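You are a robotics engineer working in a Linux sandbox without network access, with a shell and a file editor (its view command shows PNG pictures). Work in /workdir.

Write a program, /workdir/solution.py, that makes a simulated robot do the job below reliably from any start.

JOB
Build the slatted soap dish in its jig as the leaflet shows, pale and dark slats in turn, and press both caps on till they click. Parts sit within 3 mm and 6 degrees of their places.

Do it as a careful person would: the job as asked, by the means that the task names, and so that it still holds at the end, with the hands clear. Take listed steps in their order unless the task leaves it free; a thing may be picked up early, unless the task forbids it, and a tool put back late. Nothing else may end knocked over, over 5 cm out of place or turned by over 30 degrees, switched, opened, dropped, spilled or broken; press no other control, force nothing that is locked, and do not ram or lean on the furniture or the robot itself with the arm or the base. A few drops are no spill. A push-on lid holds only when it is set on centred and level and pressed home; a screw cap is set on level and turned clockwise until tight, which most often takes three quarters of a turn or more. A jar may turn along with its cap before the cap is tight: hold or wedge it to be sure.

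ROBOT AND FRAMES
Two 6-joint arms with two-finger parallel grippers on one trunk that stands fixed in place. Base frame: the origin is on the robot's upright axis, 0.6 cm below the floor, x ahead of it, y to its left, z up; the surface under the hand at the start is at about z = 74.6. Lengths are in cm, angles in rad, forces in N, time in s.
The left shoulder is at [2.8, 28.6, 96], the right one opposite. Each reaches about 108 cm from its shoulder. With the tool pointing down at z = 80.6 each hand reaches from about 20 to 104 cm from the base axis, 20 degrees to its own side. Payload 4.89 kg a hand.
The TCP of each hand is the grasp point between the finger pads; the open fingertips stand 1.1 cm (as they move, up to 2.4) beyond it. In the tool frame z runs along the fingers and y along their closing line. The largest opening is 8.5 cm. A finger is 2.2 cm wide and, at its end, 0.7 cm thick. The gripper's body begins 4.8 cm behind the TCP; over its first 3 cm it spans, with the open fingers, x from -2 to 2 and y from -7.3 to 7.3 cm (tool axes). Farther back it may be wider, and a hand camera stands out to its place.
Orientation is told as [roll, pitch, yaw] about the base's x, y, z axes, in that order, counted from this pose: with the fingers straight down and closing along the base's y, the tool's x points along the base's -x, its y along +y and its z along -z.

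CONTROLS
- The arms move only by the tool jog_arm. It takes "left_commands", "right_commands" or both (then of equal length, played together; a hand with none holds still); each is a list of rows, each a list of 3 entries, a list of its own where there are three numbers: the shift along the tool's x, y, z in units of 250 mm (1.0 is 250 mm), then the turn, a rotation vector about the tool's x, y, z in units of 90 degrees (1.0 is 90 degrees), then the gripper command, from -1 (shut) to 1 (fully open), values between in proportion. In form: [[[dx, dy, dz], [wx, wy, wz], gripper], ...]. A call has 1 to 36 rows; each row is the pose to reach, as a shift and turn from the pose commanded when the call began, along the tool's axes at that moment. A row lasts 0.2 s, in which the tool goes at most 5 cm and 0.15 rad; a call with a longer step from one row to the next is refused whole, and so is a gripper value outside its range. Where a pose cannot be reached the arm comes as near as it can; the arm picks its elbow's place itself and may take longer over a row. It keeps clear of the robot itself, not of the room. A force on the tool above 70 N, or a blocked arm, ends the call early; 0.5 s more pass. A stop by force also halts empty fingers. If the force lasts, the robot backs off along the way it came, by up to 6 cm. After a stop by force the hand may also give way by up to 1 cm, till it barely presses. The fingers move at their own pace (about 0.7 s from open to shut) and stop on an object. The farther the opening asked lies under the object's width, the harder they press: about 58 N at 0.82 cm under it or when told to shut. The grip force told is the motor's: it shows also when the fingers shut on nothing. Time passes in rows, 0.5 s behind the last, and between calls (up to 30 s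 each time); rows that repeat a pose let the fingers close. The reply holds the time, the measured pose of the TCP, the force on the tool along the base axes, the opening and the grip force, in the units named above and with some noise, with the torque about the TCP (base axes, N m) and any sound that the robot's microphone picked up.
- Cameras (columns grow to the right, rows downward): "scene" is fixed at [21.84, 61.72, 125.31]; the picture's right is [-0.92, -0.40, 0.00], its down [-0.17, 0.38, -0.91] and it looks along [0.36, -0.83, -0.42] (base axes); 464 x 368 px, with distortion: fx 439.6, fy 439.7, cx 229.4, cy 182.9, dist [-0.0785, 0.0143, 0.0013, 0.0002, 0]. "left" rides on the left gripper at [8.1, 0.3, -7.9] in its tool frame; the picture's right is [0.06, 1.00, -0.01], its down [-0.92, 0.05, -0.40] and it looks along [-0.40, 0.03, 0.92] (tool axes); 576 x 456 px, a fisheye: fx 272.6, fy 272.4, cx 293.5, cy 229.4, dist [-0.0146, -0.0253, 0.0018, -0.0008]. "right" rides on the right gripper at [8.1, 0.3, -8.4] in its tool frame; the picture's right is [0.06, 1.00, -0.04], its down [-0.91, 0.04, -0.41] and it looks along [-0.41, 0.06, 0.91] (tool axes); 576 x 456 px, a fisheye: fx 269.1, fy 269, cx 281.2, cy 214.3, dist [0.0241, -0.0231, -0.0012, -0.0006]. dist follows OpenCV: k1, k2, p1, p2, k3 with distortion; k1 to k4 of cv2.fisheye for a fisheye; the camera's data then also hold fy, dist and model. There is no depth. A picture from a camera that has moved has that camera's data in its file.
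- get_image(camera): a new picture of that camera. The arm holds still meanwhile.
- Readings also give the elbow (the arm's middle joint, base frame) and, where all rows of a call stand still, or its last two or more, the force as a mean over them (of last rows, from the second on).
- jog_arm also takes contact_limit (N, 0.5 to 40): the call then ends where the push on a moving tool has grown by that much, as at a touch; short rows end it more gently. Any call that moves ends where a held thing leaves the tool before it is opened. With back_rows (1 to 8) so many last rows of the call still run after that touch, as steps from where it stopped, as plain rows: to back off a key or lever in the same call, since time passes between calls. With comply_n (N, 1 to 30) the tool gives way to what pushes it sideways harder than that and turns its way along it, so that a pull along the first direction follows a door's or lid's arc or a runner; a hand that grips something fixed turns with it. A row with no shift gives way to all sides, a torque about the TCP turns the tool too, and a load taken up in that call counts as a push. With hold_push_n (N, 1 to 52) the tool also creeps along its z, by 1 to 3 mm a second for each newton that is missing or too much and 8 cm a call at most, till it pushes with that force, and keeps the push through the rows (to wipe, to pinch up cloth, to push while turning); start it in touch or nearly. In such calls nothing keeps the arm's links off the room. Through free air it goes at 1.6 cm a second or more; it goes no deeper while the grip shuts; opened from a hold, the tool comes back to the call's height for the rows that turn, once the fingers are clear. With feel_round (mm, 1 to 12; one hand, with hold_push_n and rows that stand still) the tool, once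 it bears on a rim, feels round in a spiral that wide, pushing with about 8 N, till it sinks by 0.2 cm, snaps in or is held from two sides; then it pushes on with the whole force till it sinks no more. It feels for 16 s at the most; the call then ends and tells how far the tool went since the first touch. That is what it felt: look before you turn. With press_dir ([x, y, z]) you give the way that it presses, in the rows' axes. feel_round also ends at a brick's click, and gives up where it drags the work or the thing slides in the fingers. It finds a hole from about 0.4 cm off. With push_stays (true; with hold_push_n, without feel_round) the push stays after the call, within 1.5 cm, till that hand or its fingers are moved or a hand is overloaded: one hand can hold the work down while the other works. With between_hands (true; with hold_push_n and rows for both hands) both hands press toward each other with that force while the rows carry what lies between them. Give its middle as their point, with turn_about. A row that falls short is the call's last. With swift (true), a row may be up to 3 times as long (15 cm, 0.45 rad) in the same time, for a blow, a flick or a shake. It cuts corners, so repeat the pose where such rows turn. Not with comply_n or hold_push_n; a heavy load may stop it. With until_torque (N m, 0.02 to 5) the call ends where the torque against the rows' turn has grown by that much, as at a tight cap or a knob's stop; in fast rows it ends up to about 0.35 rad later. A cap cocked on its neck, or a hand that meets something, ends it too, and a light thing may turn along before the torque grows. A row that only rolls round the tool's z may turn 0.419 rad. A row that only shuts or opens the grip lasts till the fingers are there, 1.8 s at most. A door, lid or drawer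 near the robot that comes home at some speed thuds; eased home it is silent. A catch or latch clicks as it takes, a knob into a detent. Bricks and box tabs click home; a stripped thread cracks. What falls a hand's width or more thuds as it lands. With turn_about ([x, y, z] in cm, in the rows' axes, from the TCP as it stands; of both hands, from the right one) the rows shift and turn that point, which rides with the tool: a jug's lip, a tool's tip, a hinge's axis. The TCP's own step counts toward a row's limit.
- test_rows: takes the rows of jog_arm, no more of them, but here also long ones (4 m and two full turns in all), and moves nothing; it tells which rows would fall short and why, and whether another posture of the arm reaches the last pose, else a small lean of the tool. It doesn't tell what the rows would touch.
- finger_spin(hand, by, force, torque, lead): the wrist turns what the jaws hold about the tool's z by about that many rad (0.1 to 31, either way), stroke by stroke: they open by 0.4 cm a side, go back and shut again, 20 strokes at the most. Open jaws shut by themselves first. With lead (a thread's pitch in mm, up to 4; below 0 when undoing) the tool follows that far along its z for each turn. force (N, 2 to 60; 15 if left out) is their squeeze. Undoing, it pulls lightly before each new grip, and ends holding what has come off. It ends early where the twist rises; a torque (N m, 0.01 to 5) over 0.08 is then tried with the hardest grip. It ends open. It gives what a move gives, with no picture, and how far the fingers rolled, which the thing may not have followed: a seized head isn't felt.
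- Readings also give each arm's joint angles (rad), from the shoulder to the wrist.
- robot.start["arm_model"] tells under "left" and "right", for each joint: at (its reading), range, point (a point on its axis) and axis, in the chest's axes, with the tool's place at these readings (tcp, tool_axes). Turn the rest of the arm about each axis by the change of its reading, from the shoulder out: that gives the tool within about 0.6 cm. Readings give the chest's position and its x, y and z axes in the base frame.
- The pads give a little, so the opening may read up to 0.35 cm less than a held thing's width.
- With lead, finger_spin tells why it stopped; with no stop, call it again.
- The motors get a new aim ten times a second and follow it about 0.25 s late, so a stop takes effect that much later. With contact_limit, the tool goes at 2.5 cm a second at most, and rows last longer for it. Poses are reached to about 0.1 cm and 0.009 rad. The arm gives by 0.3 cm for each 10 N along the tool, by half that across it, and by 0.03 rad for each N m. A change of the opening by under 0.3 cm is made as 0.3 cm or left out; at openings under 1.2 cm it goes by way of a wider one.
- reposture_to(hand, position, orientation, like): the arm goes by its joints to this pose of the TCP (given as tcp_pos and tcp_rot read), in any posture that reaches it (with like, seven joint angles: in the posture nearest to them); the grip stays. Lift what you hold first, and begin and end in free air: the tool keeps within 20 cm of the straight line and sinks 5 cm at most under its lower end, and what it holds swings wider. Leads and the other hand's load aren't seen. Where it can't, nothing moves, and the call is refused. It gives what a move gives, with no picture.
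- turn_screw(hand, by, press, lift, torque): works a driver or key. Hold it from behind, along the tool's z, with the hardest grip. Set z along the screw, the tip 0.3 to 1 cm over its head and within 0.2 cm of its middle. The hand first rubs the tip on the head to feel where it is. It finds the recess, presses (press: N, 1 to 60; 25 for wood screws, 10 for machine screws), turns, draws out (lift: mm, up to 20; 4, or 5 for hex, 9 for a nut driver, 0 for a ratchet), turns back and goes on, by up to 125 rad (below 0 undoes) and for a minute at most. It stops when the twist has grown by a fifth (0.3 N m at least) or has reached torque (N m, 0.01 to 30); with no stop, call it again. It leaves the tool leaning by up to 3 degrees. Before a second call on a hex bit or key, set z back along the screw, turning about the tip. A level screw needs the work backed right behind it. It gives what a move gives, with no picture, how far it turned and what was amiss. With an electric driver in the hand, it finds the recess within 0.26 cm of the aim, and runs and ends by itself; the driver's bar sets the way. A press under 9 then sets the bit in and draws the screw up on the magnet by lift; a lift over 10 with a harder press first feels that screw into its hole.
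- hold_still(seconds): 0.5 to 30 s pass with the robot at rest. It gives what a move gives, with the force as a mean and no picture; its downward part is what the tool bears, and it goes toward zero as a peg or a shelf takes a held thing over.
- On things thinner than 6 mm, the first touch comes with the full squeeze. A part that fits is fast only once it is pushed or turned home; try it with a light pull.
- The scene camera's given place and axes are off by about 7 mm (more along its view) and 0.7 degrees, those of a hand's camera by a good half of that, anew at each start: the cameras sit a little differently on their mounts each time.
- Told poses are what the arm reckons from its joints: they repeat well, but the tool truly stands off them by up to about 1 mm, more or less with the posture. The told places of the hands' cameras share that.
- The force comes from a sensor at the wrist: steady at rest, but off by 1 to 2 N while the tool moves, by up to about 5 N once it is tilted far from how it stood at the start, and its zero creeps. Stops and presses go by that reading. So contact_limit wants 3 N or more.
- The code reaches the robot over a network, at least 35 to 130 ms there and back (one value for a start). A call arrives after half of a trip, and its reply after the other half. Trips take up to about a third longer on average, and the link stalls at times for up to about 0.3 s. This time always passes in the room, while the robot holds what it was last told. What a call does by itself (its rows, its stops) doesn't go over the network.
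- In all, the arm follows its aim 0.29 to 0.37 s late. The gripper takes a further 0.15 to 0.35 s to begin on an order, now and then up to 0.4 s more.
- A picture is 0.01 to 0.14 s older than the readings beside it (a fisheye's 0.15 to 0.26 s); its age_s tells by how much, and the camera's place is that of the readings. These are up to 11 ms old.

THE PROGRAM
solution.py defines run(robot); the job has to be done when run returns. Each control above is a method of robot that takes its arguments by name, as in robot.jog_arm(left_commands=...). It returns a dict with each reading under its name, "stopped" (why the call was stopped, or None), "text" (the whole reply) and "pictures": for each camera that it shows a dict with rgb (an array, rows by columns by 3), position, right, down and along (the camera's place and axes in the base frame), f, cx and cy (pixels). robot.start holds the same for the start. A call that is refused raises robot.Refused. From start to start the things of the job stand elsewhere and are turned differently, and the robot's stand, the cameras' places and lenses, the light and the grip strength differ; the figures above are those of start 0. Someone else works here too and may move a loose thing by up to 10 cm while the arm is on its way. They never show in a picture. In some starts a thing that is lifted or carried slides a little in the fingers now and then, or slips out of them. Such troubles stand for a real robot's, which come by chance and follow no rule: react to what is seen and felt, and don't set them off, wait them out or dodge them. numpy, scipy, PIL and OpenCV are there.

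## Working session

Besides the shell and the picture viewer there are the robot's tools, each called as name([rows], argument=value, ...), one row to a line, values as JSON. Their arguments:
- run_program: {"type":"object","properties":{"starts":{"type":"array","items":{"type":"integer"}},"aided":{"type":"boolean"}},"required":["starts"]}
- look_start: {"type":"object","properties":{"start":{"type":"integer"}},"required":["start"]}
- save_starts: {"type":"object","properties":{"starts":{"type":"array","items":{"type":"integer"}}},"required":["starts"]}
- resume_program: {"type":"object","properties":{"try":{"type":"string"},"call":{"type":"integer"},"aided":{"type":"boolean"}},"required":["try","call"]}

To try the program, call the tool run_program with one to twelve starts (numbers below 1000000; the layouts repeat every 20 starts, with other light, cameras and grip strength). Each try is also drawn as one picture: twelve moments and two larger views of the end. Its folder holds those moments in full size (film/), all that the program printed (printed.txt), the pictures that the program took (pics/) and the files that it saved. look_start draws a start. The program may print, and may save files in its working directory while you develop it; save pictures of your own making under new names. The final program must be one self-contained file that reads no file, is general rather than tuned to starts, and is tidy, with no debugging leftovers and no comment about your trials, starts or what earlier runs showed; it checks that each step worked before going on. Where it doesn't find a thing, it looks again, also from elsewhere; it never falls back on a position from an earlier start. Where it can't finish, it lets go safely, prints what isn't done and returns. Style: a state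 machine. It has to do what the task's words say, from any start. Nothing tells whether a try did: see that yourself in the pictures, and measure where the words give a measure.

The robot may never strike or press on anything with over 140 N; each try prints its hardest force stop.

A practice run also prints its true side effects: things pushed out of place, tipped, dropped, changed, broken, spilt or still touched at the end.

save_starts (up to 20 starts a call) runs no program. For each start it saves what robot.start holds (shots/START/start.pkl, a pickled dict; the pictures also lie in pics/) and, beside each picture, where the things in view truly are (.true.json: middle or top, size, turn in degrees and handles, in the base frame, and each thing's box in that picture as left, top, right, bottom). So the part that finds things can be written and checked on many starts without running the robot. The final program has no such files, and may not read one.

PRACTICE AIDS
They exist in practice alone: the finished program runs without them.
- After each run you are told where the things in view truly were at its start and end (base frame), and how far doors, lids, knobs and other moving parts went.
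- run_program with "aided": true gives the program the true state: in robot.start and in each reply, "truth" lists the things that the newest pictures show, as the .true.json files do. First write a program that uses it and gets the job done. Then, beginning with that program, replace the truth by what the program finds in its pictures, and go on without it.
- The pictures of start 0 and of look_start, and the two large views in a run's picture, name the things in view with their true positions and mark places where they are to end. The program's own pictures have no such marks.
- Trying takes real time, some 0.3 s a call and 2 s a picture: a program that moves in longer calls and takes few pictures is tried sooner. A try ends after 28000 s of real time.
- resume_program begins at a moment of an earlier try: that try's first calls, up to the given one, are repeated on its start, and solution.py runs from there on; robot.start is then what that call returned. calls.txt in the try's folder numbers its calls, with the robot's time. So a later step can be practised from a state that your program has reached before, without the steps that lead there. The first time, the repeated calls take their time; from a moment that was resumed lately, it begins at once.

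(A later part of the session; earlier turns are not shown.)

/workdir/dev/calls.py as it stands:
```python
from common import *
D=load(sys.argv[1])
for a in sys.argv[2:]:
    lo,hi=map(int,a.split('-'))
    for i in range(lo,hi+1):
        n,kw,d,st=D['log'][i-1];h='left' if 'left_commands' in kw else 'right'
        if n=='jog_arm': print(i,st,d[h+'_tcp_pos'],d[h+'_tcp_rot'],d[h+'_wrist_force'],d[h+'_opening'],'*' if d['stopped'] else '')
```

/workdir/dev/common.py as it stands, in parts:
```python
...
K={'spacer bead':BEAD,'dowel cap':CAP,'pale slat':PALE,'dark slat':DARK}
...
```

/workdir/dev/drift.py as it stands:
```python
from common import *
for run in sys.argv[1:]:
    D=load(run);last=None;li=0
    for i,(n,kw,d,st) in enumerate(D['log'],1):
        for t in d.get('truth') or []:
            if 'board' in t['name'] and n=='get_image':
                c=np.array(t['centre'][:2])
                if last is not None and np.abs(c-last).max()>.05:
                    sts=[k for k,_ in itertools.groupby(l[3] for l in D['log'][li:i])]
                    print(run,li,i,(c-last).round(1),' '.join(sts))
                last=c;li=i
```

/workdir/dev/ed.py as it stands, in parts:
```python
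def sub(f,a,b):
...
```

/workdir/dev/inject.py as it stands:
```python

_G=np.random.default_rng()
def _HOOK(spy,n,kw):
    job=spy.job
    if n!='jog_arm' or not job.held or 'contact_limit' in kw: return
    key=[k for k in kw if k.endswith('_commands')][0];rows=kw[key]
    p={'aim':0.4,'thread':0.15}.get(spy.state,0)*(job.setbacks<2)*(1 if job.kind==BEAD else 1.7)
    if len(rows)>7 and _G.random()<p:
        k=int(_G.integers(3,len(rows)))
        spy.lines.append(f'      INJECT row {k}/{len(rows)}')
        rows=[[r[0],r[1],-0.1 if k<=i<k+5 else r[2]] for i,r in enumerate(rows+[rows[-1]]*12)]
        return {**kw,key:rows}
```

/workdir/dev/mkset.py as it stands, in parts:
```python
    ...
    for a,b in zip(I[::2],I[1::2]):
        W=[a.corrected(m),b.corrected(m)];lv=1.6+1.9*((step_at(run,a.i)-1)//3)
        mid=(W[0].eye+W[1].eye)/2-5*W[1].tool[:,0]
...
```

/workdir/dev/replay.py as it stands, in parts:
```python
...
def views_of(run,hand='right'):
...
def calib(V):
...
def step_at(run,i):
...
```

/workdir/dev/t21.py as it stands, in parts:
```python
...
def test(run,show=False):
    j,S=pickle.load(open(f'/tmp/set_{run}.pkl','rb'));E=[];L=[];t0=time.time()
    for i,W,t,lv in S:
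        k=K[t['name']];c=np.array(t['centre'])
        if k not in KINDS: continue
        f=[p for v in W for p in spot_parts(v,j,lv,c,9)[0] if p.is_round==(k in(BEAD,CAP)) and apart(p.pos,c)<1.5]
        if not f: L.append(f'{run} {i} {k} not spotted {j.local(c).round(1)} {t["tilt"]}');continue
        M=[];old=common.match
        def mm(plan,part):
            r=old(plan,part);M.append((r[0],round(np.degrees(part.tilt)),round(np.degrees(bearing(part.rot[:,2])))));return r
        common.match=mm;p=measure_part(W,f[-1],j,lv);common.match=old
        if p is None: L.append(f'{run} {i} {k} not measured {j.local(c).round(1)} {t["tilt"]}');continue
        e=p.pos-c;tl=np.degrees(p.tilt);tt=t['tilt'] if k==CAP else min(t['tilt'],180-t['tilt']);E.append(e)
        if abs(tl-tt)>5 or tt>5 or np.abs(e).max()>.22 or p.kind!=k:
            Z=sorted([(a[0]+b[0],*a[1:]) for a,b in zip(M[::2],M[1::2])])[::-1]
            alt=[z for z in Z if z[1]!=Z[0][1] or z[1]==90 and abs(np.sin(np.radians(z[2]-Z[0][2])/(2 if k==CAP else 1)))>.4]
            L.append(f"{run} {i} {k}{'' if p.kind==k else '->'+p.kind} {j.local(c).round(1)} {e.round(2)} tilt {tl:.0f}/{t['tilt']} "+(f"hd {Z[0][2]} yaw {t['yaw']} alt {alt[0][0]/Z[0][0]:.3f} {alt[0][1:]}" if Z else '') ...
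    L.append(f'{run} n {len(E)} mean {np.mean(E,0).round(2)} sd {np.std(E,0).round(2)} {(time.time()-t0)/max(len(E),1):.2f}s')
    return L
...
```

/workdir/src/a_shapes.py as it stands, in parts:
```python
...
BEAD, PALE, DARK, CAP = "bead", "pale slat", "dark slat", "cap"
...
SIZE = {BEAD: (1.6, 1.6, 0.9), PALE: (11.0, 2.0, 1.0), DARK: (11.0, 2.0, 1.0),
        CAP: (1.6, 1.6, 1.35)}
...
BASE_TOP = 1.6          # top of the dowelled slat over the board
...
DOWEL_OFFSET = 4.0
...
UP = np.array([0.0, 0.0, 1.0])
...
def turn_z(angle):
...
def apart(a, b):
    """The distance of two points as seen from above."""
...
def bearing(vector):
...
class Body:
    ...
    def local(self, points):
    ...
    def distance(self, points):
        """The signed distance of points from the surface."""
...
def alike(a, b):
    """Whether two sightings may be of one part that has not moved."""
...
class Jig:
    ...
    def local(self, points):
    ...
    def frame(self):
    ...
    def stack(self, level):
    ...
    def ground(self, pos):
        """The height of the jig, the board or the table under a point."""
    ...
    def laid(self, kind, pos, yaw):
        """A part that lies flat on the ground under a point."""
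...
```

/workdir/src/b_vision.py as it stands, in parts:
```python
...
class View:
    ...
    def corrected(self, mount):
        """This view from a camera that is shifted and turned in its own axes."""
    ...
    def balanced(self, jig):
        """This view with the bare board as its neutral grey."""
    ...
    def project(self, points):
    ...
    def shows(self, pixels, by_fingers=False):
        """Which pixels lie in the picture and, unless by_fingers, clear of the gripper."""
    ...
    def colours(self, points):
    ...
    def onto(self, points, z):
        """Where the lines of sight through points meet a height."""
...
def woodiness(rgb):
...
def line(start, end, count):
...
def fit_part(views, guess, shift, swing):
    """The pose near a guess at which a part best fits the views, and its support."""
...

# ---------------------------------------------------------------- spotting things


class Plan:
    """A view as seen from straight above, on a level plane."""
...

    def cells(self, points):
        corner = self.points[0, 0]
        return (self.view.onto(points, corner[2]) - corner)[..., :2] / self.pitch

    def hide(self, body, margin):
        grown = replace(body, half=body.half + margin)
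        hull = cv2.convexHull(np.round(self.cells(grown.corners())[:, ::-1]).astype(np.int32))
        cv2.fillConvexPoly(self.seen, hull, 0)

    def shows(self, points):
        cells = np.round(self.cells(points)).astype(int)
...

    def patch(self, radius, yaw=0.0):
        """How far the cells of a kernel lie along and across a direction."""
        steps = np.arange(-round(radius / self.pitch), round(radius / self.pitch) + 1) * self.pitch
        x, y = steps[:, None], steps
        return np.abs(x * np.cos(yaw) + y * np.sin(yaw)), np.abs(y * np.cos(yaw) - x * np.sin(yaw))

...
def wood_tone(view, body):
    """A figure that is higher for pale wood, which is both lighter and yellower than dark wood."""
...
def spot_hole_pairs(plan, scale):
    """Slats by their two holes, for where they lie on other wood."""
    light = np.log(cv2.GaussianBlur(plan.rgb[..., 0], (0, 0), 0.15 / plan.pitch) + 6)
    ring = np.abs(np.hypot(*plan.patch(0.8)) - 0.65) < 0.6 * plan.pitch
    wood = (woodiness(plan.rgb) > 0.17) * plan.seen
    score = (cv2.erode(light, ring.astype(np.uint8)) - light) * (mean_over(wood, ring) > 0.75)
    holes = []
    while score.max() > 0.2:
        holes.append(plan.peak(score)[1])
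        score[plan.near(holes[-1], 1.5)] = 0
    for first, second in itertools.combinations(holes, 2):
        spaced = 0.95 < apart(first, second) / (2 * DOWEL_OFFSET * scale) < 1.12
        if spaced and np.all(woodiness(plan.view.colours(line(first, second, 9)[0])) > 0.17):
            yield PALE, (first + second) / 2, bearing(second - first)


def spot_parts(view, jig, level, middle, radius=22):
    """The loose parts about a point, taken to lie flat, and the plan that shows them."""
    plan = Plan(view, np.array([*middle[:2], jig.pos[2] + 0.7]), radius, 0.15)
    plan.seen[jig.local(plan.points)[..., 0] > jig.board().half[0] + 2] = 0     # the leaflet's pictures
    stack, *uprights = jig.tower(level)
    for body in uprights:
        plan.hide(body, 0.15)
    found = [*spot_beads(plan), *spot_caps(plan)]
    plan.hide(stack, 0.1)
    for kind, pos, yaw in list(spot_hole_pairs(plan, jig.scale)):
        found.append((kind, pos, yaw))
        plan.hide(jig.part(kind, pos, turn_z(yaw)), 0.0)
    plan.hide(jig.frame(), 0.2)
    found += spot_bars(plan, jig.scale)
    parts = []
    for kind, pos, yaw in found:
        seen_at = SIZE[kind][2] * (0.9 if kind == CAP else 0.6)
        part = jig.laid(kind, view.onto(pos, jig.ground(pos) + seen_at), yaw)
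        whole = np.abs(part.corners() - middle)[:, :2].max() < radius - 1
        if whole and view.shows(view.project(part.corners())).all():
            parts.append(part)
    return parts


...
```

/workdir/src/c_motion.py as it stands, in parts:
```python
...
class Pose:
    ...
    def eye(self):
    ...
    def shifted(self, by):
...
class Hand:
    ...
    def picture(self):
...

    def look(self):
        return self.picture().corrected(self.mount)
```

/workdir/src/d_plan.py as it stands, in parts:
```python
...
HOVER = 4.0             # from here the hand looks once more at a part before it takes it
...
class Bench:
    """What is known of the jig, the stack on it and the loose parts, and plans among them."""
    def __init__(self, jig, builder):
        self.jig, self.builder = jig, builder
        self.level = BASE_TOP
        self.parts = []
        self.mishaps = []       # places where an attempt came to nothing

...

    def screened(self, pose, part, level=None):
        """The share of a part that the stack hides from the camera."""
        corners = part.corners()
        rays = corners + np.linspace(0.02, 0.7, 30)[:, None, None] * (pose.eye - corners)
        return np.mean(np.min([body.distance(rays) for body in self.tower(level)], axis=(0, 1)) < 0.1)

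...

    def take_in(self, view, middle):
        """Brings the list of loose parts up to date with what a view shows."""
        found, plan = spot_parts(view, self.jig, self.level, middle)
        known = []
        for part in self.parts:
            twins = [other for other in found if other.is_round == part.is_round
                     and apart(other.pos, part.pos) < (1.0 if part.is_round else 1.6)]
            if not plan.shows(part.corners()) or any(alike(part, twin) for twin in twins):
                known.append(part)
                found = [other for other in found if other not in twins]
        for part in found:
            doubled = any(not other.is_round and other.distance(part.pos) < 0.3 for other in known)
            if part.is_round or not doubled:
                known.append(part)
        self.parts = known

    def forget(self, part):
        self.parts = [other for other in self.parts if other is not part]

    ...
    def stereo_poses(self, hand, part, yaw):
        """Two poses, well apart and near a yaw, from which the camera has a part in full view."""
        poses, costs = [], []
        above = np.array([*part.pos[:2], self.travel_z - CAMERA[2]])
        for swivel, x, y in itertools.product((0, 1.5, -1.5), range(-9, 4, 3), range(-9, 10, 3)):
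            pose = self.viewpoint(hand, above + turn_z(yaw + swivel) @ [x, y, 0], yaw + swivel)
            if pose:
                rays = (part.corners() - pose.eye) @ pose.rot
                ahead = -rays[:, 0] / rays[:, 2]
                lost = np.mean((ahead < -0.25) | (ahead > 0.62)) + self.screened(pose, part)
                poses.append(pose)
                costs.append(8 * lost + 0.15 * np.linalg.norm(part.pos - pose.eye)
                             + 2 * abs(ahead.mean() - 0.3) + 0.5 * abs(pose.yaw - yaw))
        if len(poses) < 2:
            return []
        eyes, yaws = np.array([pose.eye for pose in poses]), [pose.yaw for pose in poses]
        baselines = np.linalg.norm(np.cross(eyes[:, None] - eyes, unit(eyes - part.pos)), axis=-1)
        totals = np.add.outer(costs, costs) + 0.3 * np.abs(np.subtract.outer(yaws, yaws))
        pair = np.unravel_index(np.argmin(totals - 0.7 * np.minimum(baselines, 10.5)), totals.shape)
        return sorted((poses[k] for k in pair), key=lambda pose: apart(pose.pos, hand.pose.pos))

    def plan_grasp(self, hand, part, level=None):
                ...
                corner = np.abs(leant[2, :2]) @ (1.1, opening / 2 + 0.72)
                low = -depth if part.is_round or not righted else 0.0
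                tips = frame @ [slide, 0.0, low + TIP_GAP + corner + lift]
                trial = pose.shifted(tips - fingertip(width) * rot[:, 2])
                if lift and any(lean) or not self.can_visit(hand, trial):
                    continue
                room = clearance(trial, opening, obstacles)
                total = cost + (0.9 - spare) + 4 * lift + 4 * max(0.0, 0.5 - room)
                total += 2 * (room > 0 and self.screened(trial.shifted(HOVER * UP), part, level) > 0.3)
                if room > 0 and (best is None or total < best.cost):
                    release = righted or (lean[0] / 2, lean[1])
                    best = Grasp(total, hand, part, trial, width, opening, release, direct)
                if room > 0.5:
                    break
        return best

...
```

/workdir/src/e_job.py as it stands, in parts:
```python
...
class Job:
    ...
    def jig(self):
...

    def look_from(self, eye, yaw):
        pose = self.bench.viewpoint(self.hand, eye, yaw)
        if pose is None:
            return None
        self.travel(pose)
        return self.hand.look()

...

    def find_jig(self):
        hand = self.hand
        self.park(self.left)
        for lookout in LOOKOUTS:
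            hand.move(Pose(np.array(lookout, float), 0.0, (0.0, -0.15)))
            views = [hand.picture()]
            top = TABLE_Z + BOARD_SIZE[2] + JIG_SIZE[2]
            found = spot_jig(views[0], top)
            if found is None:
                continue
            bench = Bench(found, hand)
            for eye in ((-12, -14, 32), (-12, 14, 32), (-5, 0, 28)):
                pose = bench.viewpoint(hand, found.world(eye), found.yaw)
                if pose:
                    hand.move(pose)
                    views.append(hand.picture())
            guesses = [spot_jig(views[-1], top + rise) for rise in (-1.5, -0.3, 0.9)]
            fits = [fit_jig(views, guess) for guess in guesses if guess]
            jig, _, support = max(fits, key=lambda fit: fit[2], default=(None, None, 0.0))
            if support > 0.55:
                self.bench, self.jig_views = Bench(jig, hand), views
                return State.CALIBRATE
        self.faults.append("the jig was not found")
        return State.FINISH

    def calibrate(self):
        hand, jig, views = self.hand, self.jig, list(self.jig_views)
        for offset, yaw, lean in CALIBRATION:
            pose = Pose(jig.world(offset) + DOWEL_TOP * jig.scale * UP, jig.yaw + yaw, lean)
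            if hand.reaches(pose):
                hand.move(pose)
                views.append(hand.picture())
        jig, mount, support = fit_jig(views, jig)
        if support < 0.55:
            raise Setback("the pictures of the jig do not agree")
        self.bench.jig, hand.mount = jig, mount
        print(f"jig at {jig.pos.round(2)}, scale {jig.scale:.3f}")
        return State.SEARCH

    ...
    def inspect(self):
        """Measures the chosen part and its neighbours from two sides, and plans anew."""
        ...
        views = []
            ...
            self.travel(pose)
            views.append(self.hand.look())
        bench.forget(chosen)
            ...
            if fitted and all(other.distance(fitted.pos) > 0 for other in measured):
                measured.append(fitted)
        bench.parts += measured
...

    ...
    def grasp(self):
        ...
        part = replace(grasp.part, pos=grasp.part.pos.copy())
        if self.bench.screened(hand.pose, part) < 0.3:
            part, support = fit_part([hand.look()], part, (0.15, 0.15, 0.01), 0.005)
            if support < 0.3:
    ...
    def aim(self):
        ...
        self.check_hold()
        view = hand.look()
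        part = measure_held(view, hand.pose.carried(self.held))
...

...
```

```bash
cd /workdir; cat > /tmp/e12.py <<'EOF'
import sys;sys.path.insert(0,'/workdir/dev')
from ed import *
A,B,C,D,E='a_shapes.py b_vision.py c_motion.py d_plan.py e_job.py'.split()
between(B,'''    def cells(self, points):''','''    def patch''','''    def hide(self, body, margin):
        origin, corners = self.points[0, 0], replace(body, half=body.half + margin).corners()
        cells = (self.view.onto(corners, origin[2]) - origin)[:, 1::-1] / self.pitch
        cv2.fillConvexPoly(self.seen, cv2.convexHull(np.round(cells).astype(np.int32)), 0)

''')
between(B,'''    for first, second in itertools.combinations(holes, 2):''','\n\ndef spot_parts','''    pairs = [(apart(holes[i], holes[k]) / (2 * DOWEL_OFFSET * scale), i, k)
             for i, k in itertools.combinations(range(len(holes)), 2)]
    unused = set(range(len(holes)))
    for spacing, i, k in sorted(pairs, key=lambda pair: abs(pair[0] - 1)):
        between = plan.view.colours(line(holes[i], holes[k], 9)[0])
        if 0.95 < spacing < 1.12 and {i, k} <= unused and np.all(woodiness(between) > 0.17):
            unused -= {i, k}
            yield PALE, (holes[i] + holes[k]) / 2, bearing(holes[k] - holes[i])


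def in_sight(view, part, middle):
    """Whether a part lies wholly in the piece of a view that is searched about a point."""
    near = np.abs(part.corners() - middle)[:, :2].max() < SEARCH_RADIUS - 1
    return near and view.shows(view.project(part.corners())).all()
''')
sub(B,'''def spot_parts(view, jig, level, middle, radius=22):
    """The loose parts about a point, taken to lie flat, and the plan that shows them."""
    plan = Plan(view, np.array([*middle[:2], jig.pos[2] + 0.7]), radius, 0.15)''','''def spot_parts(view, jig, level, middle):
    """Yields the loose parts about a point, taken to lie flat."""
    plan = Plan(view, np.array([*middle[:2], jig.pos[2] + 0.7]), SEARCH_RADIUS, 0.15)''')
between(B,'''    parts = []
    for kind, pos, yaw in found''','\n\n# ---','''    for kind, pos, yaw in found:
        seen_at = SIZE[kind][2] * (0.9 if kind == CAP else 0.6)
        part = jig.laid(kind, view.onto(pos, jig.ground(pos) + seen_at), yaw)
        if in_sight(view, part, middle):
            yield part
''')
sub(B,'''# ---------------------------------------------------------------- spotting things
''','''# ---------------------------------------------------------------- spotting things

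SEARCH_RADIUS = 22
''')
between(D,'''    def take_in(''','''    def forget''','''    def learn_woods(self, views):
        """The jig's frame is of pale wood and the dowelled slat of dark wood."""
        samples = (self.jig.frame(), self.jig.stack(BASE_TOP))
        self.middle_tone = np.mean([wood_tone(view, body) for view in views for body in samples])

    def told(self, view, part):
        """A part with its wood told."""
        if part.is_round:
            return part
        return replace(part, kind=PALE if wood_tone(view, part) > self.middle_tone else DARK)

    def take_in(self, view, middle):
        """Brings the list of loose parts up to date with what a view shows."""
        found = [self.told(view, part) for part in spot_parts(view, self.jig, self.level, middle)]
        known = []
        for part in self.parts:
            twins = [other for other in found if other.is_round == part.is_round
                     and part.distance(other.pos) < 0.2]
            shown = in_sight(view, part, middle) and not self.screened(view, part)
            if any(alike(part, twin) for twin in twins) or not (shown or twins):
                known.append(part)
                found = [other for other in found if other not in twins]
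        self.parts = known + found

''')
sub(D,'''        self.parts = []
        self.mishaps''','''        self.middle_tone = None
        self.parts = []
        self.mishaps''')
sub(D,'''    def screened(self, pose, part, level=None):
        """The share of a part that the stack hides from the camera."""
        corners = part.corners()
        rays = corners + np.linspace(0.02, 0.7, 30)[:, None, None] * (pose.eye - corners)''','''    def screened(self, eye, part, level=None):
        """The share of a part that the stack hides from an eye."""
        corners = part.corners()
        rays = corners + np.linspace(0.02, 0.7, 30)[:, None, None] * (eye - corners)''')
sub(D,'self.screened(view, part)','self.screened(view.eye, part)')
sub(D,'self.screened(pose, part)','self.screened(pose.eye, part)')
sub(D,'self.screened(trial.shifted(HOVER * UP), part','self.screened(trial.eye + HOVER * UP, part')
sub(E,'screened(hand.pose, part)','screened(hand.pose.eye, part)')
sub(C,'''
    def look(self):
        return self.picture().corrected(self.mount)
''','')
sub(E,'''    def look_from(self''','''    def look(self):
        return self.hand.picture().corrected(self.hand.mount).balanced(self.jig)

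    def look_from(self''')
sub(E,'return self.hand.look()','return self.look()')
sub(E,'views.append(self.hand.look())','views.append(self.look())')
sub(E,'fit_part([hand.look()]','fit_part([self.look()]')
sub(E,'view = hand.look()','view = self.look()')
sub(E,'measured.append(fitted)','measured.append(bench.told(views[-1], fitted))')
sub(E,'''        self.bench.jig, hand.mount = jig, mount
''','''        self.bench.jig, hand.mount = jig, mount
        self.bench.learn_woods([view.corrected(mount).balanced(jig) for view in self.jig_views[1:]])
''')
EOF
python /tmp/e12.py
sed -i 's/W=\[a.corrected(m),b.corrected(m)\]/W=[a.corrected(m).balanced(j),b.corrected(m).balanced(j)]/' dev/mkset.py
sed -i -E 's/spot_parts\(v,j,lv,c,[0-9]+\)\[0\]/spot_parts(v,j,lv,c)/' dev/t2[124].py; sed -i 's/ or p.kind!=k:/:/' dev/t21.py
cat > dev/t27.py <<'EOF'
# first search of each run against the truth, and the tone margins
from replay import *
def one(run):
    V=views_of(run);j,m=calib(V);b=Bench(j,None);L=lambda v:v.corrected(m).balanced(j)
    b.learn_woods([L(v) for v in V if v.st=='find_jig'][1:]);out=[]
    R={PALE:[],DARK:[]};miss=false=n=0
    for v in V:
        if v.st not in('search','inspect') or v.i>420: continue
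        v=L(v);mid=v.eye-6*v.tool[:,0];b.level=1.6+1.9*((step_at(run,v.i)-1)//3)
        T=[j.part(K[t['name']],t['centre'],turn_z(np.radians(t['yaw']))) for t in v.truth if t['name'] in K and j.stack(12).distance(np.array(t['centre']))>0]
        F=list(spot_parts(v,j,b.level,mid))
        same=lambda p,t:SIZE[p.kind]==SIZE[t.kind] and apart(p.pos,t.pos)<1.5
        for t in T:
            f=[p for p in F if same(p,t)];n+=1
            if f and t.kind in R: R[t.kind].append(wood_tone(v,f[0])-b.middle_tone)
            if not f and in_sight(v,replace(t,half=t.half+.3),mid) and not b.screened(v.eye,t): out.append(f'miss {v.i} {t.kind} {j.local(t.pos).round(1)}')
        out+=[f'false {v.i} {p.kind} {j.local(p.pos).round(1)}' for p in F if not any(same(p,t) for t in T)]
    return f"{run} n{n} {[np.percentile(v,[0,50,100]).round(2).tolist() for k,v in R.items() if v]} {len(out)}: "+'; '.join(out[:5])
from multiprocessing import Pool
with Pool(2) as P:
    for l in P.imap(one,sys.argv[1:]): print(l)
EOF
time python dev/t27.py 011_start2{0,1,2,4} 011_start3{3,6} 012_start1{03,06,07,10,16,17} 013_start1{00,05,13,26}
```

```text
011_start20 n672 [[0.34, 0.52, 0.66], [-0.91, -0.69, -0.59]] 0: 
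011_start21 n486 [[0.5, 0.61, 0.68], [-0.71, -0.53, -0.3]] 0: 
011_start22 n304 [[0.47, 0.63, 0.69], [-0.6, -0.44, -0.36]] 0: 
011_start24 n307 [[0.45, 0.54, 0.6], [-0.72, -0.5, -0.37]] 0: 
011_start33 n474 [[0.43, 0.49, 0.73], [-0.78, -0.64, -0.42]] 0: 
011_start36 n562 [[0.46, 0.6, 0.67], [-0.77, -0.52, -0.4]] 8: false 87 pale slat [-10.6   5.5   0.5]; false 89 cap [ 3.  34.8  0.6]; false 91 bead [9.3 1.2 0.4]; false 91 pale slat [ 8.7 -8.7  0.5]; false 91 pale slat [ 14.2 -20.1   0.5]
012_start103 n454 [[0.39, 0.54, 0.7], [-0.75, -0.57, -0.41]] 1: miss 229 cap [-11.8  38.7   0.7]
012_start106 n498 [[0.43, 0.59, 0.72], [-0.61, -0.5, -0.42]] 0: 
012_start107 n342 [[0.51, 0.56, 0.65], [-0.67, -0.51, -0.44]] 0: 
012_start110 n402 [[0.41, 0.5, 0.62], [-0.67, -0.54, -0.46]] 0: 
012_start116 n446 [[0.39, 0.5, 0.77], [-0.65, -0.55, -0.45]] 1: miss 227 pale slat [ 8.5 -8.8  0.5]
012_start117 n402 [[0.42, 0.57, 0.65], [-0.67, -0.55, -0.49]] 0: 
013_start100 n1024 [[0.47, 0.57, 0.79], [-0.77, -0.56, -0.37]] 0: 
013_start105 n658 [[0.29, 0.41, 0.63], [-0.74, -0.61, -0.5]] 0: 
013_start113 n864 [[0.28, 0.44, 0.57], [-0.78, -0.63, -0.46]] 2: miss 100 pale slat [-2.1 -3.3  1.9]; miss 106 pale slat [-2.1 -3.3  1.9]
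013_start126 n896 [[0.38, 0.5, 0.64], [-0.69, -0.61, -0.51]] 1: miss 165 cap [-8.9  3.9  0.6]
real	3m12.645s
user	6m8.294s
sys	0m6.650s
```

```bash
cd /workdir
dev/build.sh tail
```

```text
1788 solution.py
```

run_program(starts=[146,148,152,155,158,153], aided=true)

```text
start 146: the program ran to its end; ended at 1106 s after 611 calls; force stops 0; side effects: none; picture: runs/014_start146/film.png
truly, at the start (base frame, cm): spacer bead middle [86.5, -30.8, 75.1], turned 172.0 degrees; spacer bead middle [75.9, -22.6, 75.1], turned 89.0 degrees; pale slat middle [64.7, -34.8, 75.1], turned -95.0 degrees; spacer bead middle [73.9, -28.5, 75.1], turned -177.0 degrees; spacer bead middle [87.7, -19.6, 75.1], turned -51.0 degrees; dark slat middle [68.3, -52.1, 75.1], turned 146.0 degrees; spacer bead middle [86.5, -25.2, 75.1], turned -140.0 degrees; spacer bead middle [88.6, -14.2, 75.1], turned -4.0 degrees; pale slat middle [86.6, -39.3, 75.1], turned 139.0 degrees; spacer bead middle [86.3, 9.1, 75.1], turned -128.0 degrees; spacer bead middle [94.1, -9.4, 75.1], turned 0.0 degrees; dark slat middle [94.4, -50.1, 75.1], turned -122.0 degrees; dowel cap middle [73.7, -16.8, 75.3], turned -37.0 degrees; dowel cap middle [88.7, -10.7, 75.3], turned -7.0 degrees
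truly, at the end (base frame, cm): spacer bead middle [82.7, -17.6, 76.6], turned 161.0 degrees; pale slat middle [82.4, -21.6, 77.6], turned -94.0 degrees; spacer bead middle [82.7, -17.6, 80.4], turned 180.0 degrees; spacer bead middle [82.1, -25.5, 76.6], turned -113.0 degrees; dark slat middle [82.4, -21.6, 83.2], turned 86.0 degrees; spacer bead middle [82.0, -25.5, 78.5], turned 142.0 degrees; spacer bead middle [82.6, -17.5, 78.5], turned -143.0 degrees; pale slat middle [82.4, -21.6, 81.3], turned 85.0 degrees; spacer bead middle [82.6, -17.6, 82.3], turned -119.0 degrees; dark slat middle [82.4, -21.6, 79.5], turned -95.0 degrees; dowel cap middle [82.0, -25.5, 84.5], turned 5.0 degrees
jig at [ 82.33 -21.5   74.64], scale 0.994
step 1, AIM: stopped in row 7 (right hand): the held thing left the tool; the commanded pose is now the measured one
step 1, AIM: stopped in row 12 (right hand): the held thing left the tool; the commanded pose is now the measured one
step 1, THREAD: the bead did not go on
step 1: bead in place
step 2: bead in place
step 3: pale slat in place
step 4: bead in place
step 5: bead in place
step 6: dark slat in place
step 7: bead in place
step 8: bead in place
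step 9: pale slat in place
step 10, SET_DOWN: stopped in row 6 (right hand): the held thing left the tool; the commanded pose is now the measured one
step 10, GRASP: the bead is no longer where it was
step 10, THREAD: the bead did not go on
step 10: bead in place
step 11: bead in place
step 12: dark slat in place
step 13: cap in place
step 14: cap in place
The soap dish is built.

start 148: the program ran to its end; ended at 788 s after 462 calls; force stops 0; side effects: none; picture: runs/014_start148/film.png
truly, at the start (base frame, cm): spacer bead middle [58.4, -13.3, 75.4], turned -123.0 degrees; spacer bead middle [66.0, -19.9, 76.3], turned -81.0 degrees; pale slat middle [74.4, -44.1, 76.3], turned 79.0 degrees; spacer bead middle [65.7, -37.6, 76.3], turned 174.0 degrees; spacer bead middle [61.2, -14.2, 76.3], turned -150.0 degrees; dark slat middle [67.0, -26.0, 76.3], turned 144.0 degrees; spacer bead middle [80.5, 9.4, 76.3], turned -61.0 degrees; spacer bead middle [68.7, 10.8, 76.3], turned 8.0 degrees; pale slat middle [68.9, -57.8, 76.3], turned -87.0 degrees; spacer bead middle [84.7, -30.8, 76.3], turned 134.0 degrees; spacer bead middle [72.6, 8.4, 76.3], turned 58.0 degrees; dark slat middle [57.0, -41.5, 76.3], turned 36.0 degrees; dowel cap middle [91.1, -4.4, 76.5], turned -167.0 degrees; dowel cap middle [56.4, -28.4, 75.6], turned 40.0 degrees; dowelled slat middle [75.3, -25.5, 81.1], turned -97.0 degrees
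truly, at the end (base frame, cm): spacer bead middle [75.9, -21.6, 83.4], turned 152.0 degrees; spacer bead middle [75.0, -29.4, 77.9], turned -80.0 degrees; pale slat middle [75.4, -25.5, 78.8], turned 83.0 degrees; spacer bead middle [75.9, -21.6, 79.7], turned 165.0 degrees; spacer bead middle [75.0, -29.4, 79.7], turned 157.0 degrees; dark slat middle [75.5, -25.5, 80.6], turned -97.0 degrees; spacer bead middle [75.0, -29.4, 83.4], turned -74.0 degrees; spacer bead middle [75.0, -29.3, 81.5], turned 2.0 degrees; pale slat middle [75.5, -25.5, 82.5], turned -97.0 degrees; spacer bead middle [75.9, -21.6, 77.9], turned 126.0 degrees; spacer bead middle [75.9, -21.6, 81.5], turned 52.0 degrees; dark slat middle [75.4, -25.5, 84.3], turned 83.0 degrees; dowel cap middle [74.9, -29.4, 85.6], turned -173.0 degrees; dowel cap middle [75.9, -21.6, 85.6], turned -41.0 degrees
jig at [ 75.31 -25.47  75.77], scale 0.983
step 1: bead in place
step 2: bead in place
step 3: pale slat in place
step 4: bead in place
step 5: bead in place
step 6: dark slat in place
step 7: bead in place
step 8: bead in place
step 9: pale slat in place
step 10: bead in place
step 11: bead in place
step 12: dark slat in place
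step 13: cap in place
step 14: cap in place
The soap dish is built.

start 152: the program ran to its end; ended at 891 s after 508 calls; force stops 0; side effects: none; picture: runs/014_start152/film.png
truly, at the start (base frame, cm): spacer bead middle [82.6, 12.9, 75.9], turned 89.0 degrees; spacer bead middle [86.9, -30.5, 75.9], turned -101.0 degrees; pale slat middle [74.8, -21.4, 75.9], turned 104.0 degrees; spacer bead middle [69.6, -20.2, 75.9], turned 106.0 degrees; spacer bead middle [69.2, 1.4, 75.9], turned -122.0 degrees; dark slat middle [71.8, -44.6, 75.9], turned -76.0 degrees; spacer bead middle [78.0, 9.3, 75.9], turned 51.0 degrees; spacer bead middle [80.4, 15.7, 75.9], turned -114.0 degrees; pale slat middle [97.5, -40.3, 75.9], turned 83.0 degrees; spacer bead middle [65.5, -24.5, 75.0], turned 147.0 degrees; spacer bead middle [82.8, -2.2, 75.9], turned 132.0 degrees; dark slat middle [96.4, -25.5, 75.9], turned 80.0 degrees; dowel cap middle [93.1, -7.5, 76.1], turned -100.0 degrees; dowel cap middle [66.4, -0.3, 76.1], turned -112.0 degrees
truly, at the end (base frame, cm): spacer bead middle [82.9, -11.0, 82.9], turned 96.0 degrees; spacer bead middle [83.8, -18.7, 77.4], turned -108.0 degrees; pale slat middle [83.3, -14.9, 78.3], turned 97.0 degrees; spacer bead middle [82.9, -11.0, 79.2], turned 122.0 degrees; spacer bead middle [83.8, -18.7, 79.2], turned -85.0 degrees; dark slat middle [83.4, -14.8, 80.1], turned -83.0 degrees; spacer bead middle [82.9, -11.0, 81.1], turned 59.0 degrees; spacer bead middle [83.8, -18.7, 82.9], turned -106.0 degrees; pale slat middle [83.4, -14.8, 82.0], turned 96.0 degrees; spacer bead middle [83.8, -18.7, 81.1], turned -132.0 degrees; spacer bead middle [82.9, -11.0, 77.4], turned 123.0 degrees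; dark slat middle [83.3, -14.9, 83.8], turned 97.0 degrees; dowel cap middle [83.8, -18.6, 85.1], turned -17.0 degrees; dowel cap middle [82.9, -10.9, 85.1], turned -105.0 degrees
jig at [ 83.25 -14.71  75.45], scale 0.972
step 1: bead in place
step 2: bead in place
step 3: pale slat in place
step 4: bead in place
step 5: bead in place
step 6: dark slat in place
step 7: bead in place
step 8: bead in place
step 9: pale slat in place
step 10: bead in place
step 11: bead in place
step 12: dark slat in place
step 13: cap in place
step 14: cap in place
The soap dish is built.

start 155: the program ran to its end; ended at 736 s after 449 calls; force stops 0; side effects: none; picture: runs/014_start155/film.png
truly, at the start (base frame, cm): spacer bead middle [65.5, -1.8, 74.9], turned 50.0 degrees; spacer bead middle [66.0, 22.9, 74.9], turned 83.0 degrees; pale slat middle [65.0, -39.1, 74.9], turned 126.0 degrees; spacer bead middle [68.3, 13.3, 74.9], turned 165.0 degrees; spacer bead middle [61.0, 10.4, 74.9], turned -143.0 degrees; dark slat middle [84.0, -9.5, 74.9], turned -36.0 degrees; spacer bead middle [73.2, 0.3, 74.9], turned 1.0 degrees; spacer bead middle [59.3, -5.6, 74.9], turned -26.0 degrees; pale slat middle [87.8, -24.3, 74.9], turned 75.0 degrees; spacer bead middle [73.8, 13.8, 74.9], turned 41.0 degrees; spacer bead middle [77.4, -4.4, 74.9], turned 83.0 degrees; dark slat middle [84.9, -39.3, 74.9], turned 138.0 degrees; dowel cap middle [85.3, 6.9, 75.1], turned -103.0 degrees; dowel cap middle [65.9, -6.5, 75.1], turned -161.0 degrees; dowelled slat middle [73.9, -11.1, 79.5], turned -87.0 degrees; soap dish work board middle [73.9, -11.1, 74.6], turned -87.0 degrees
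truly, at the end (base frame, cm): spacer bead middle [74.2, -14.8, 76.4], turned 81.0 degrees; spacer bead middle [73.8, -7.3, 81.6], turned 85.0 degrees; pale slat middle [74.0, -11.1, 80.8], turned 93.0 degrees; spacer bead middle [73.8, -7.3, 79.9], turned 168.0 degrees; spacer bead middle [74.2, -14.7, 79.9], turned -141.0 degrees; dark slat middle [74.0, -11.1, 79.0], turned -87.0 degrees; spacer bead middle [73.7, -7.3, 76.4], turned -17.0 degrees; spacer bead middle [73.8, -7.3, 78.1], turned -21.0 degrees; pale slat middle [74.0, -11.1, 77.2], turned 93.0 degrees; spacer bead middle [74.2, -14.8, 78.1], turned 44.0 degrees; spacer bead middle [74.2, -14.7, 81.6], turned -4.0 degrees; dark slat middle [74.0, -11.1, 82.5], turned 93.0 degrees; dowel cap middle [74.2, -14.8, 83.8], turned -89.0 degrees; dowel cap middle [73.8, -7.3, 83.8], turned -98.0 degrees
jig at [ 73.94 -10.98  74.5 ], scale 0.941
step 1: bead in place
step 2: bead in place
step 3: pale slat in place
step 4: bead in place
step 5: bead in place
step 6: dark slat in place
step 7: bead in place
step 8: bead in place
step 9: pale slat in place
step 10: bead in place
step 11: bead in place
step 12: dark slat in place
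step 13: cap in place
step 14, SET_DOWN: stopped in row 14 (right hand): the held thing left the tool; the commanded pose is now the measured one
step 14: cap in place
The soap dish is built.

start 158: the program ran to its end; ended at 849 s after 492 calls; force stops 0; side effects: none; picture: runs/014_start158/film.png
truly, at the start (base frame, cm): spacer bead middle [61.4, -21.9, 74.5], turned 90.0 degrees; spacer bead middle [86.7, 13.0, 75.3], turned 92.0 degrees; pale slat middle [66.5, -18.8, 75.4], turned 115.0 degrees; spacer bead middle [59.9, 14.2, 75.3], turned -42.0 degrees; spacer bead middle [60.5, 21.9, 75.3], turned -75.0 degrees; dark slat middle [75.2, -27.1, 75.4], turned 11.0 degrees; spacer bead middle [72.6, -12.9, 75.3], turned 3.0 degrees; spacer bead middle [65.4, 4.9, 75.3], turned -153.0 degrees; pale slat middle [66.6, -35.9, 75.4], turned -88.0 degrees; spacer bead middle [68.2, 20.8, 75.3], turned 53.0 degrees; spacer bead middle [62.3, -5.3, 75.3], turned -44.0 degrees; dark slat middle [92.1, -14.5, 75.4], turned 101.0 degrees; dowel cap middle [55.4, 15.9, 74.7], turned -149.0 degrees; dowel cap middle [91.5, -5.4, 75.6], turned -108.0 degrees; dowelled slat middle [76.9, -5.3, 80.1], turned -83.0 degrees; soap dish work board middle [76.9, -5.3, 75.1], turned -83.0 degrees
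truly, at the end (base frame, cm): spacer bead middle [77.4, -9.2, 82.3], turned -174.0 degrees; spacer bead middle [76.5, -1.6, 82.3], turned 119.0 degrees; pale slat middle [77.0, -5.4, 77.8], turned 97.0 degrees; spacer bead middle [77.4, -9.2, 78.7], turned -35.0 degrees; spacer bead middle [77.4, -9.3, 80.5], turned -60.0 degrees; dark slat middle [77.0, -5.4, 79.6], turned 96.0 degrees; spacer bead middle [76.5, -1.6, 76.9], turned 73.0 degrees; spacer bead middle [77.4, -9.2, 76.9], turned -149.0 degrees; pale slat middle [77.0, -5.4, 81.4], turned -84.0 degrees; spacer bead middle [76.5, -1.6, 80.5], turned 59.0 degrees; spacer bead middle [76.5, -1.6, 78.7], turned -37.0 degrees; dark slat middle [76.9, -5.4, 83.2], turned 97.0 degrees; dowel cap middle [76.5, -1.5, 84.5], turned 143.0 degrees; dowel cap middle [77.4, -9.2, 84.5], turned -102.0 degrees
jig at [76.91 -5.29 74.88], scale 0.966
step 1: bead in place
step 2: bead in place
step 3: pale slat in place
step 4: bead in place
step 5: bead in place
step 6: dark slat in place
step 7: bead in place
step 8: bead in place
step 9: pale slat in place
step 10: bead in place
step 11: bead in place
step 12, AIM: stopped in row 9 (right hand): the held thing left the tool; the commanded pose is now the measured one
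step 12: dark slat in place
step 13: cap in place
step 14: cap in place
The soap dish is built.

start 153: the program ran to its end; ended at 840 s after 508 calls; force stops 0; side effects: none; picture: runs/014_start153/film.png
truly, at the start (base frame, cm): spacer bead middle [54.1, -37.4, 76.1], turned 151.0 degrees; spacer bead middle [73.6, -18.5, 76.1], turned -32.0 degrees; pale slat middle [64.6, -53.6, 76.1], turned 1.0 degrees; spacer bead middle [57.9, -38.3, 76.1], turned 61.0 degrees; spacer bead middle [55.6, -4.0, 76.1], turned 98.0 degrees; dark slat middle [48.9, -55.3, 76.1], turned -88.0 degrees; spacer bead middle [54.2, 12.8, 76.1], turned 70.0 degrees; spacer bead middle [59.0, -20.2, 76.1], turned -103.0 degrees; pale slat middle [50.1, -37.2, 76.1], turned -101.0 degrees; spacer bead middle [50.5, -9.7, 76.1], turned 42.0 degrees; spacer bead middle [65.0, -6.4, 76.1], turned 128.0 degrees; dark slat middle [66.8, -35.0, 76.1], turned 39.0 degrees; dowel cap middle [57.6, 2.1, 76.3], turned -56.0 degrees; dowel cap middle [69.0, -28.2, 76.3], turned 119.0 degrees; dowelled slat middle [65.3, -25.0, 80.8], turned -92.0 degrees; soap dish work board middle [65.3, -25.0, 75.8], turned -92.0 degrees
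truly, at the end (base frame, cm): spacer bead middle [65.2, -29.0, 81.3], turned 110.0 degrees; spacer bead middle [65.5, -21.2, 77.6], turned -30.0 degrees; pale slat middle [65.4, -25.1, 78.5], turned 88.0 degrees; spacer bead middle [65.2, -29.0, 77.6], turned 21.0 degrees; spacer bead middle [65.5, -21.2, 83.1], turned 96.0 degrees; dark slat middle [65.3, -25.1, 84.0], turned -92.0 degrees; spacer bead middle [65.2, -29.0, 83.1], turned 67.0 degrees; spacer bead middle [65.5, -21.2, 79.5], turned -105.0 degrees; pale slat middle [65.3, -25.1, 82.2], turned -92.0 degrees; spacer bead middle [65.4, -21.2, 81.3], turned 40.0 degrees; spacer bead middle [65.2, -29.0, 79.5], turned 125.0 degrees; dark slat middle [65.3, -25.1, 80.4], turned 88.0 degrees; dowel cap middle [65.5, -21.2, 85.4], turned -58.0 degrees; dowel cap middle [65.2, -29.0, 85.4], turned 116.0 degrees; dowelled slat middle [65.3, -25.1, 80.8], turned -92.0 degrees; soap dish work board middle [65.3, -25.0, 75.8], turned -92.0 degrees
jig at [ 65.25 -25.13  75.55], scale 0.975
step 1, GRASP: the bead is not in the fingers
step 1: bead in place
step 2: bead in place
step 3, THREAD: the pale slat did not go on
step 3: pale slat in place
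step 4: bead in place
step 5: bead in place
step 6: dark slat in place
step 7, AIM: stopped in row 6 (right hand): the held thing left the tool; the commanded pose is now the measured one
step 7: bead in place
step 8: bead in place
step 9: pale slat in place
step 10: bead in place
step 11: bead in place
step 12: dark slat in place
step 13: cap in place
step 14: cap in place
The soap dish is built.
```

```bash
cd /workdir; ls; ls src dev; wc -l src/*; cat dev/build.sh; ls -d */ | head -50
```

```text
dev
lay.py
pics
runs
shots
solution.py
src
start0
summ.py
summ.txt
v
dev:
aided1.py
build.sh
cal.pkl
cal7.pkl
calls.py
cam0.py
cmp.py
collect.py
common.py
drift.py
ed.py
inject.py
lib0.py
lib1.py
mkset.py
mont.py
replay.py
show.py
t1.py
t10.py
t11.py
t12.py
t13.py
t14.py
t15.py
t16.py
t17.py
t18.py
t19.py
t2.py
t20.py
t21.py
t22.py
t23.py
t24.py
t25.py
t26.py
t27.py
t3.py
t4.py
t5.py
t6.py
t7.py
t8.py
t9.py
tail.py
tr.sh

src:
a_shapes.py
b_vision.py
c_motion.py
d_plan.py
e_job.py
  208 src/a_shapes.py
  605 src/b_vision.py
  146 src/c_motion.py
  332 src/d_plan.py
  444 src/e_job.py
 1735 total
#!/bin/bash
cd /workdir; cat src/*.py > solution.py
for f in "$@"; do cat dev/$f.py >> solution.py; done
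python -c "import ast;ast.parse(open('solution.py').read())" && wc -l solution.py
dev/
pics/
runs/
shots/
src/
start0/
v/
```

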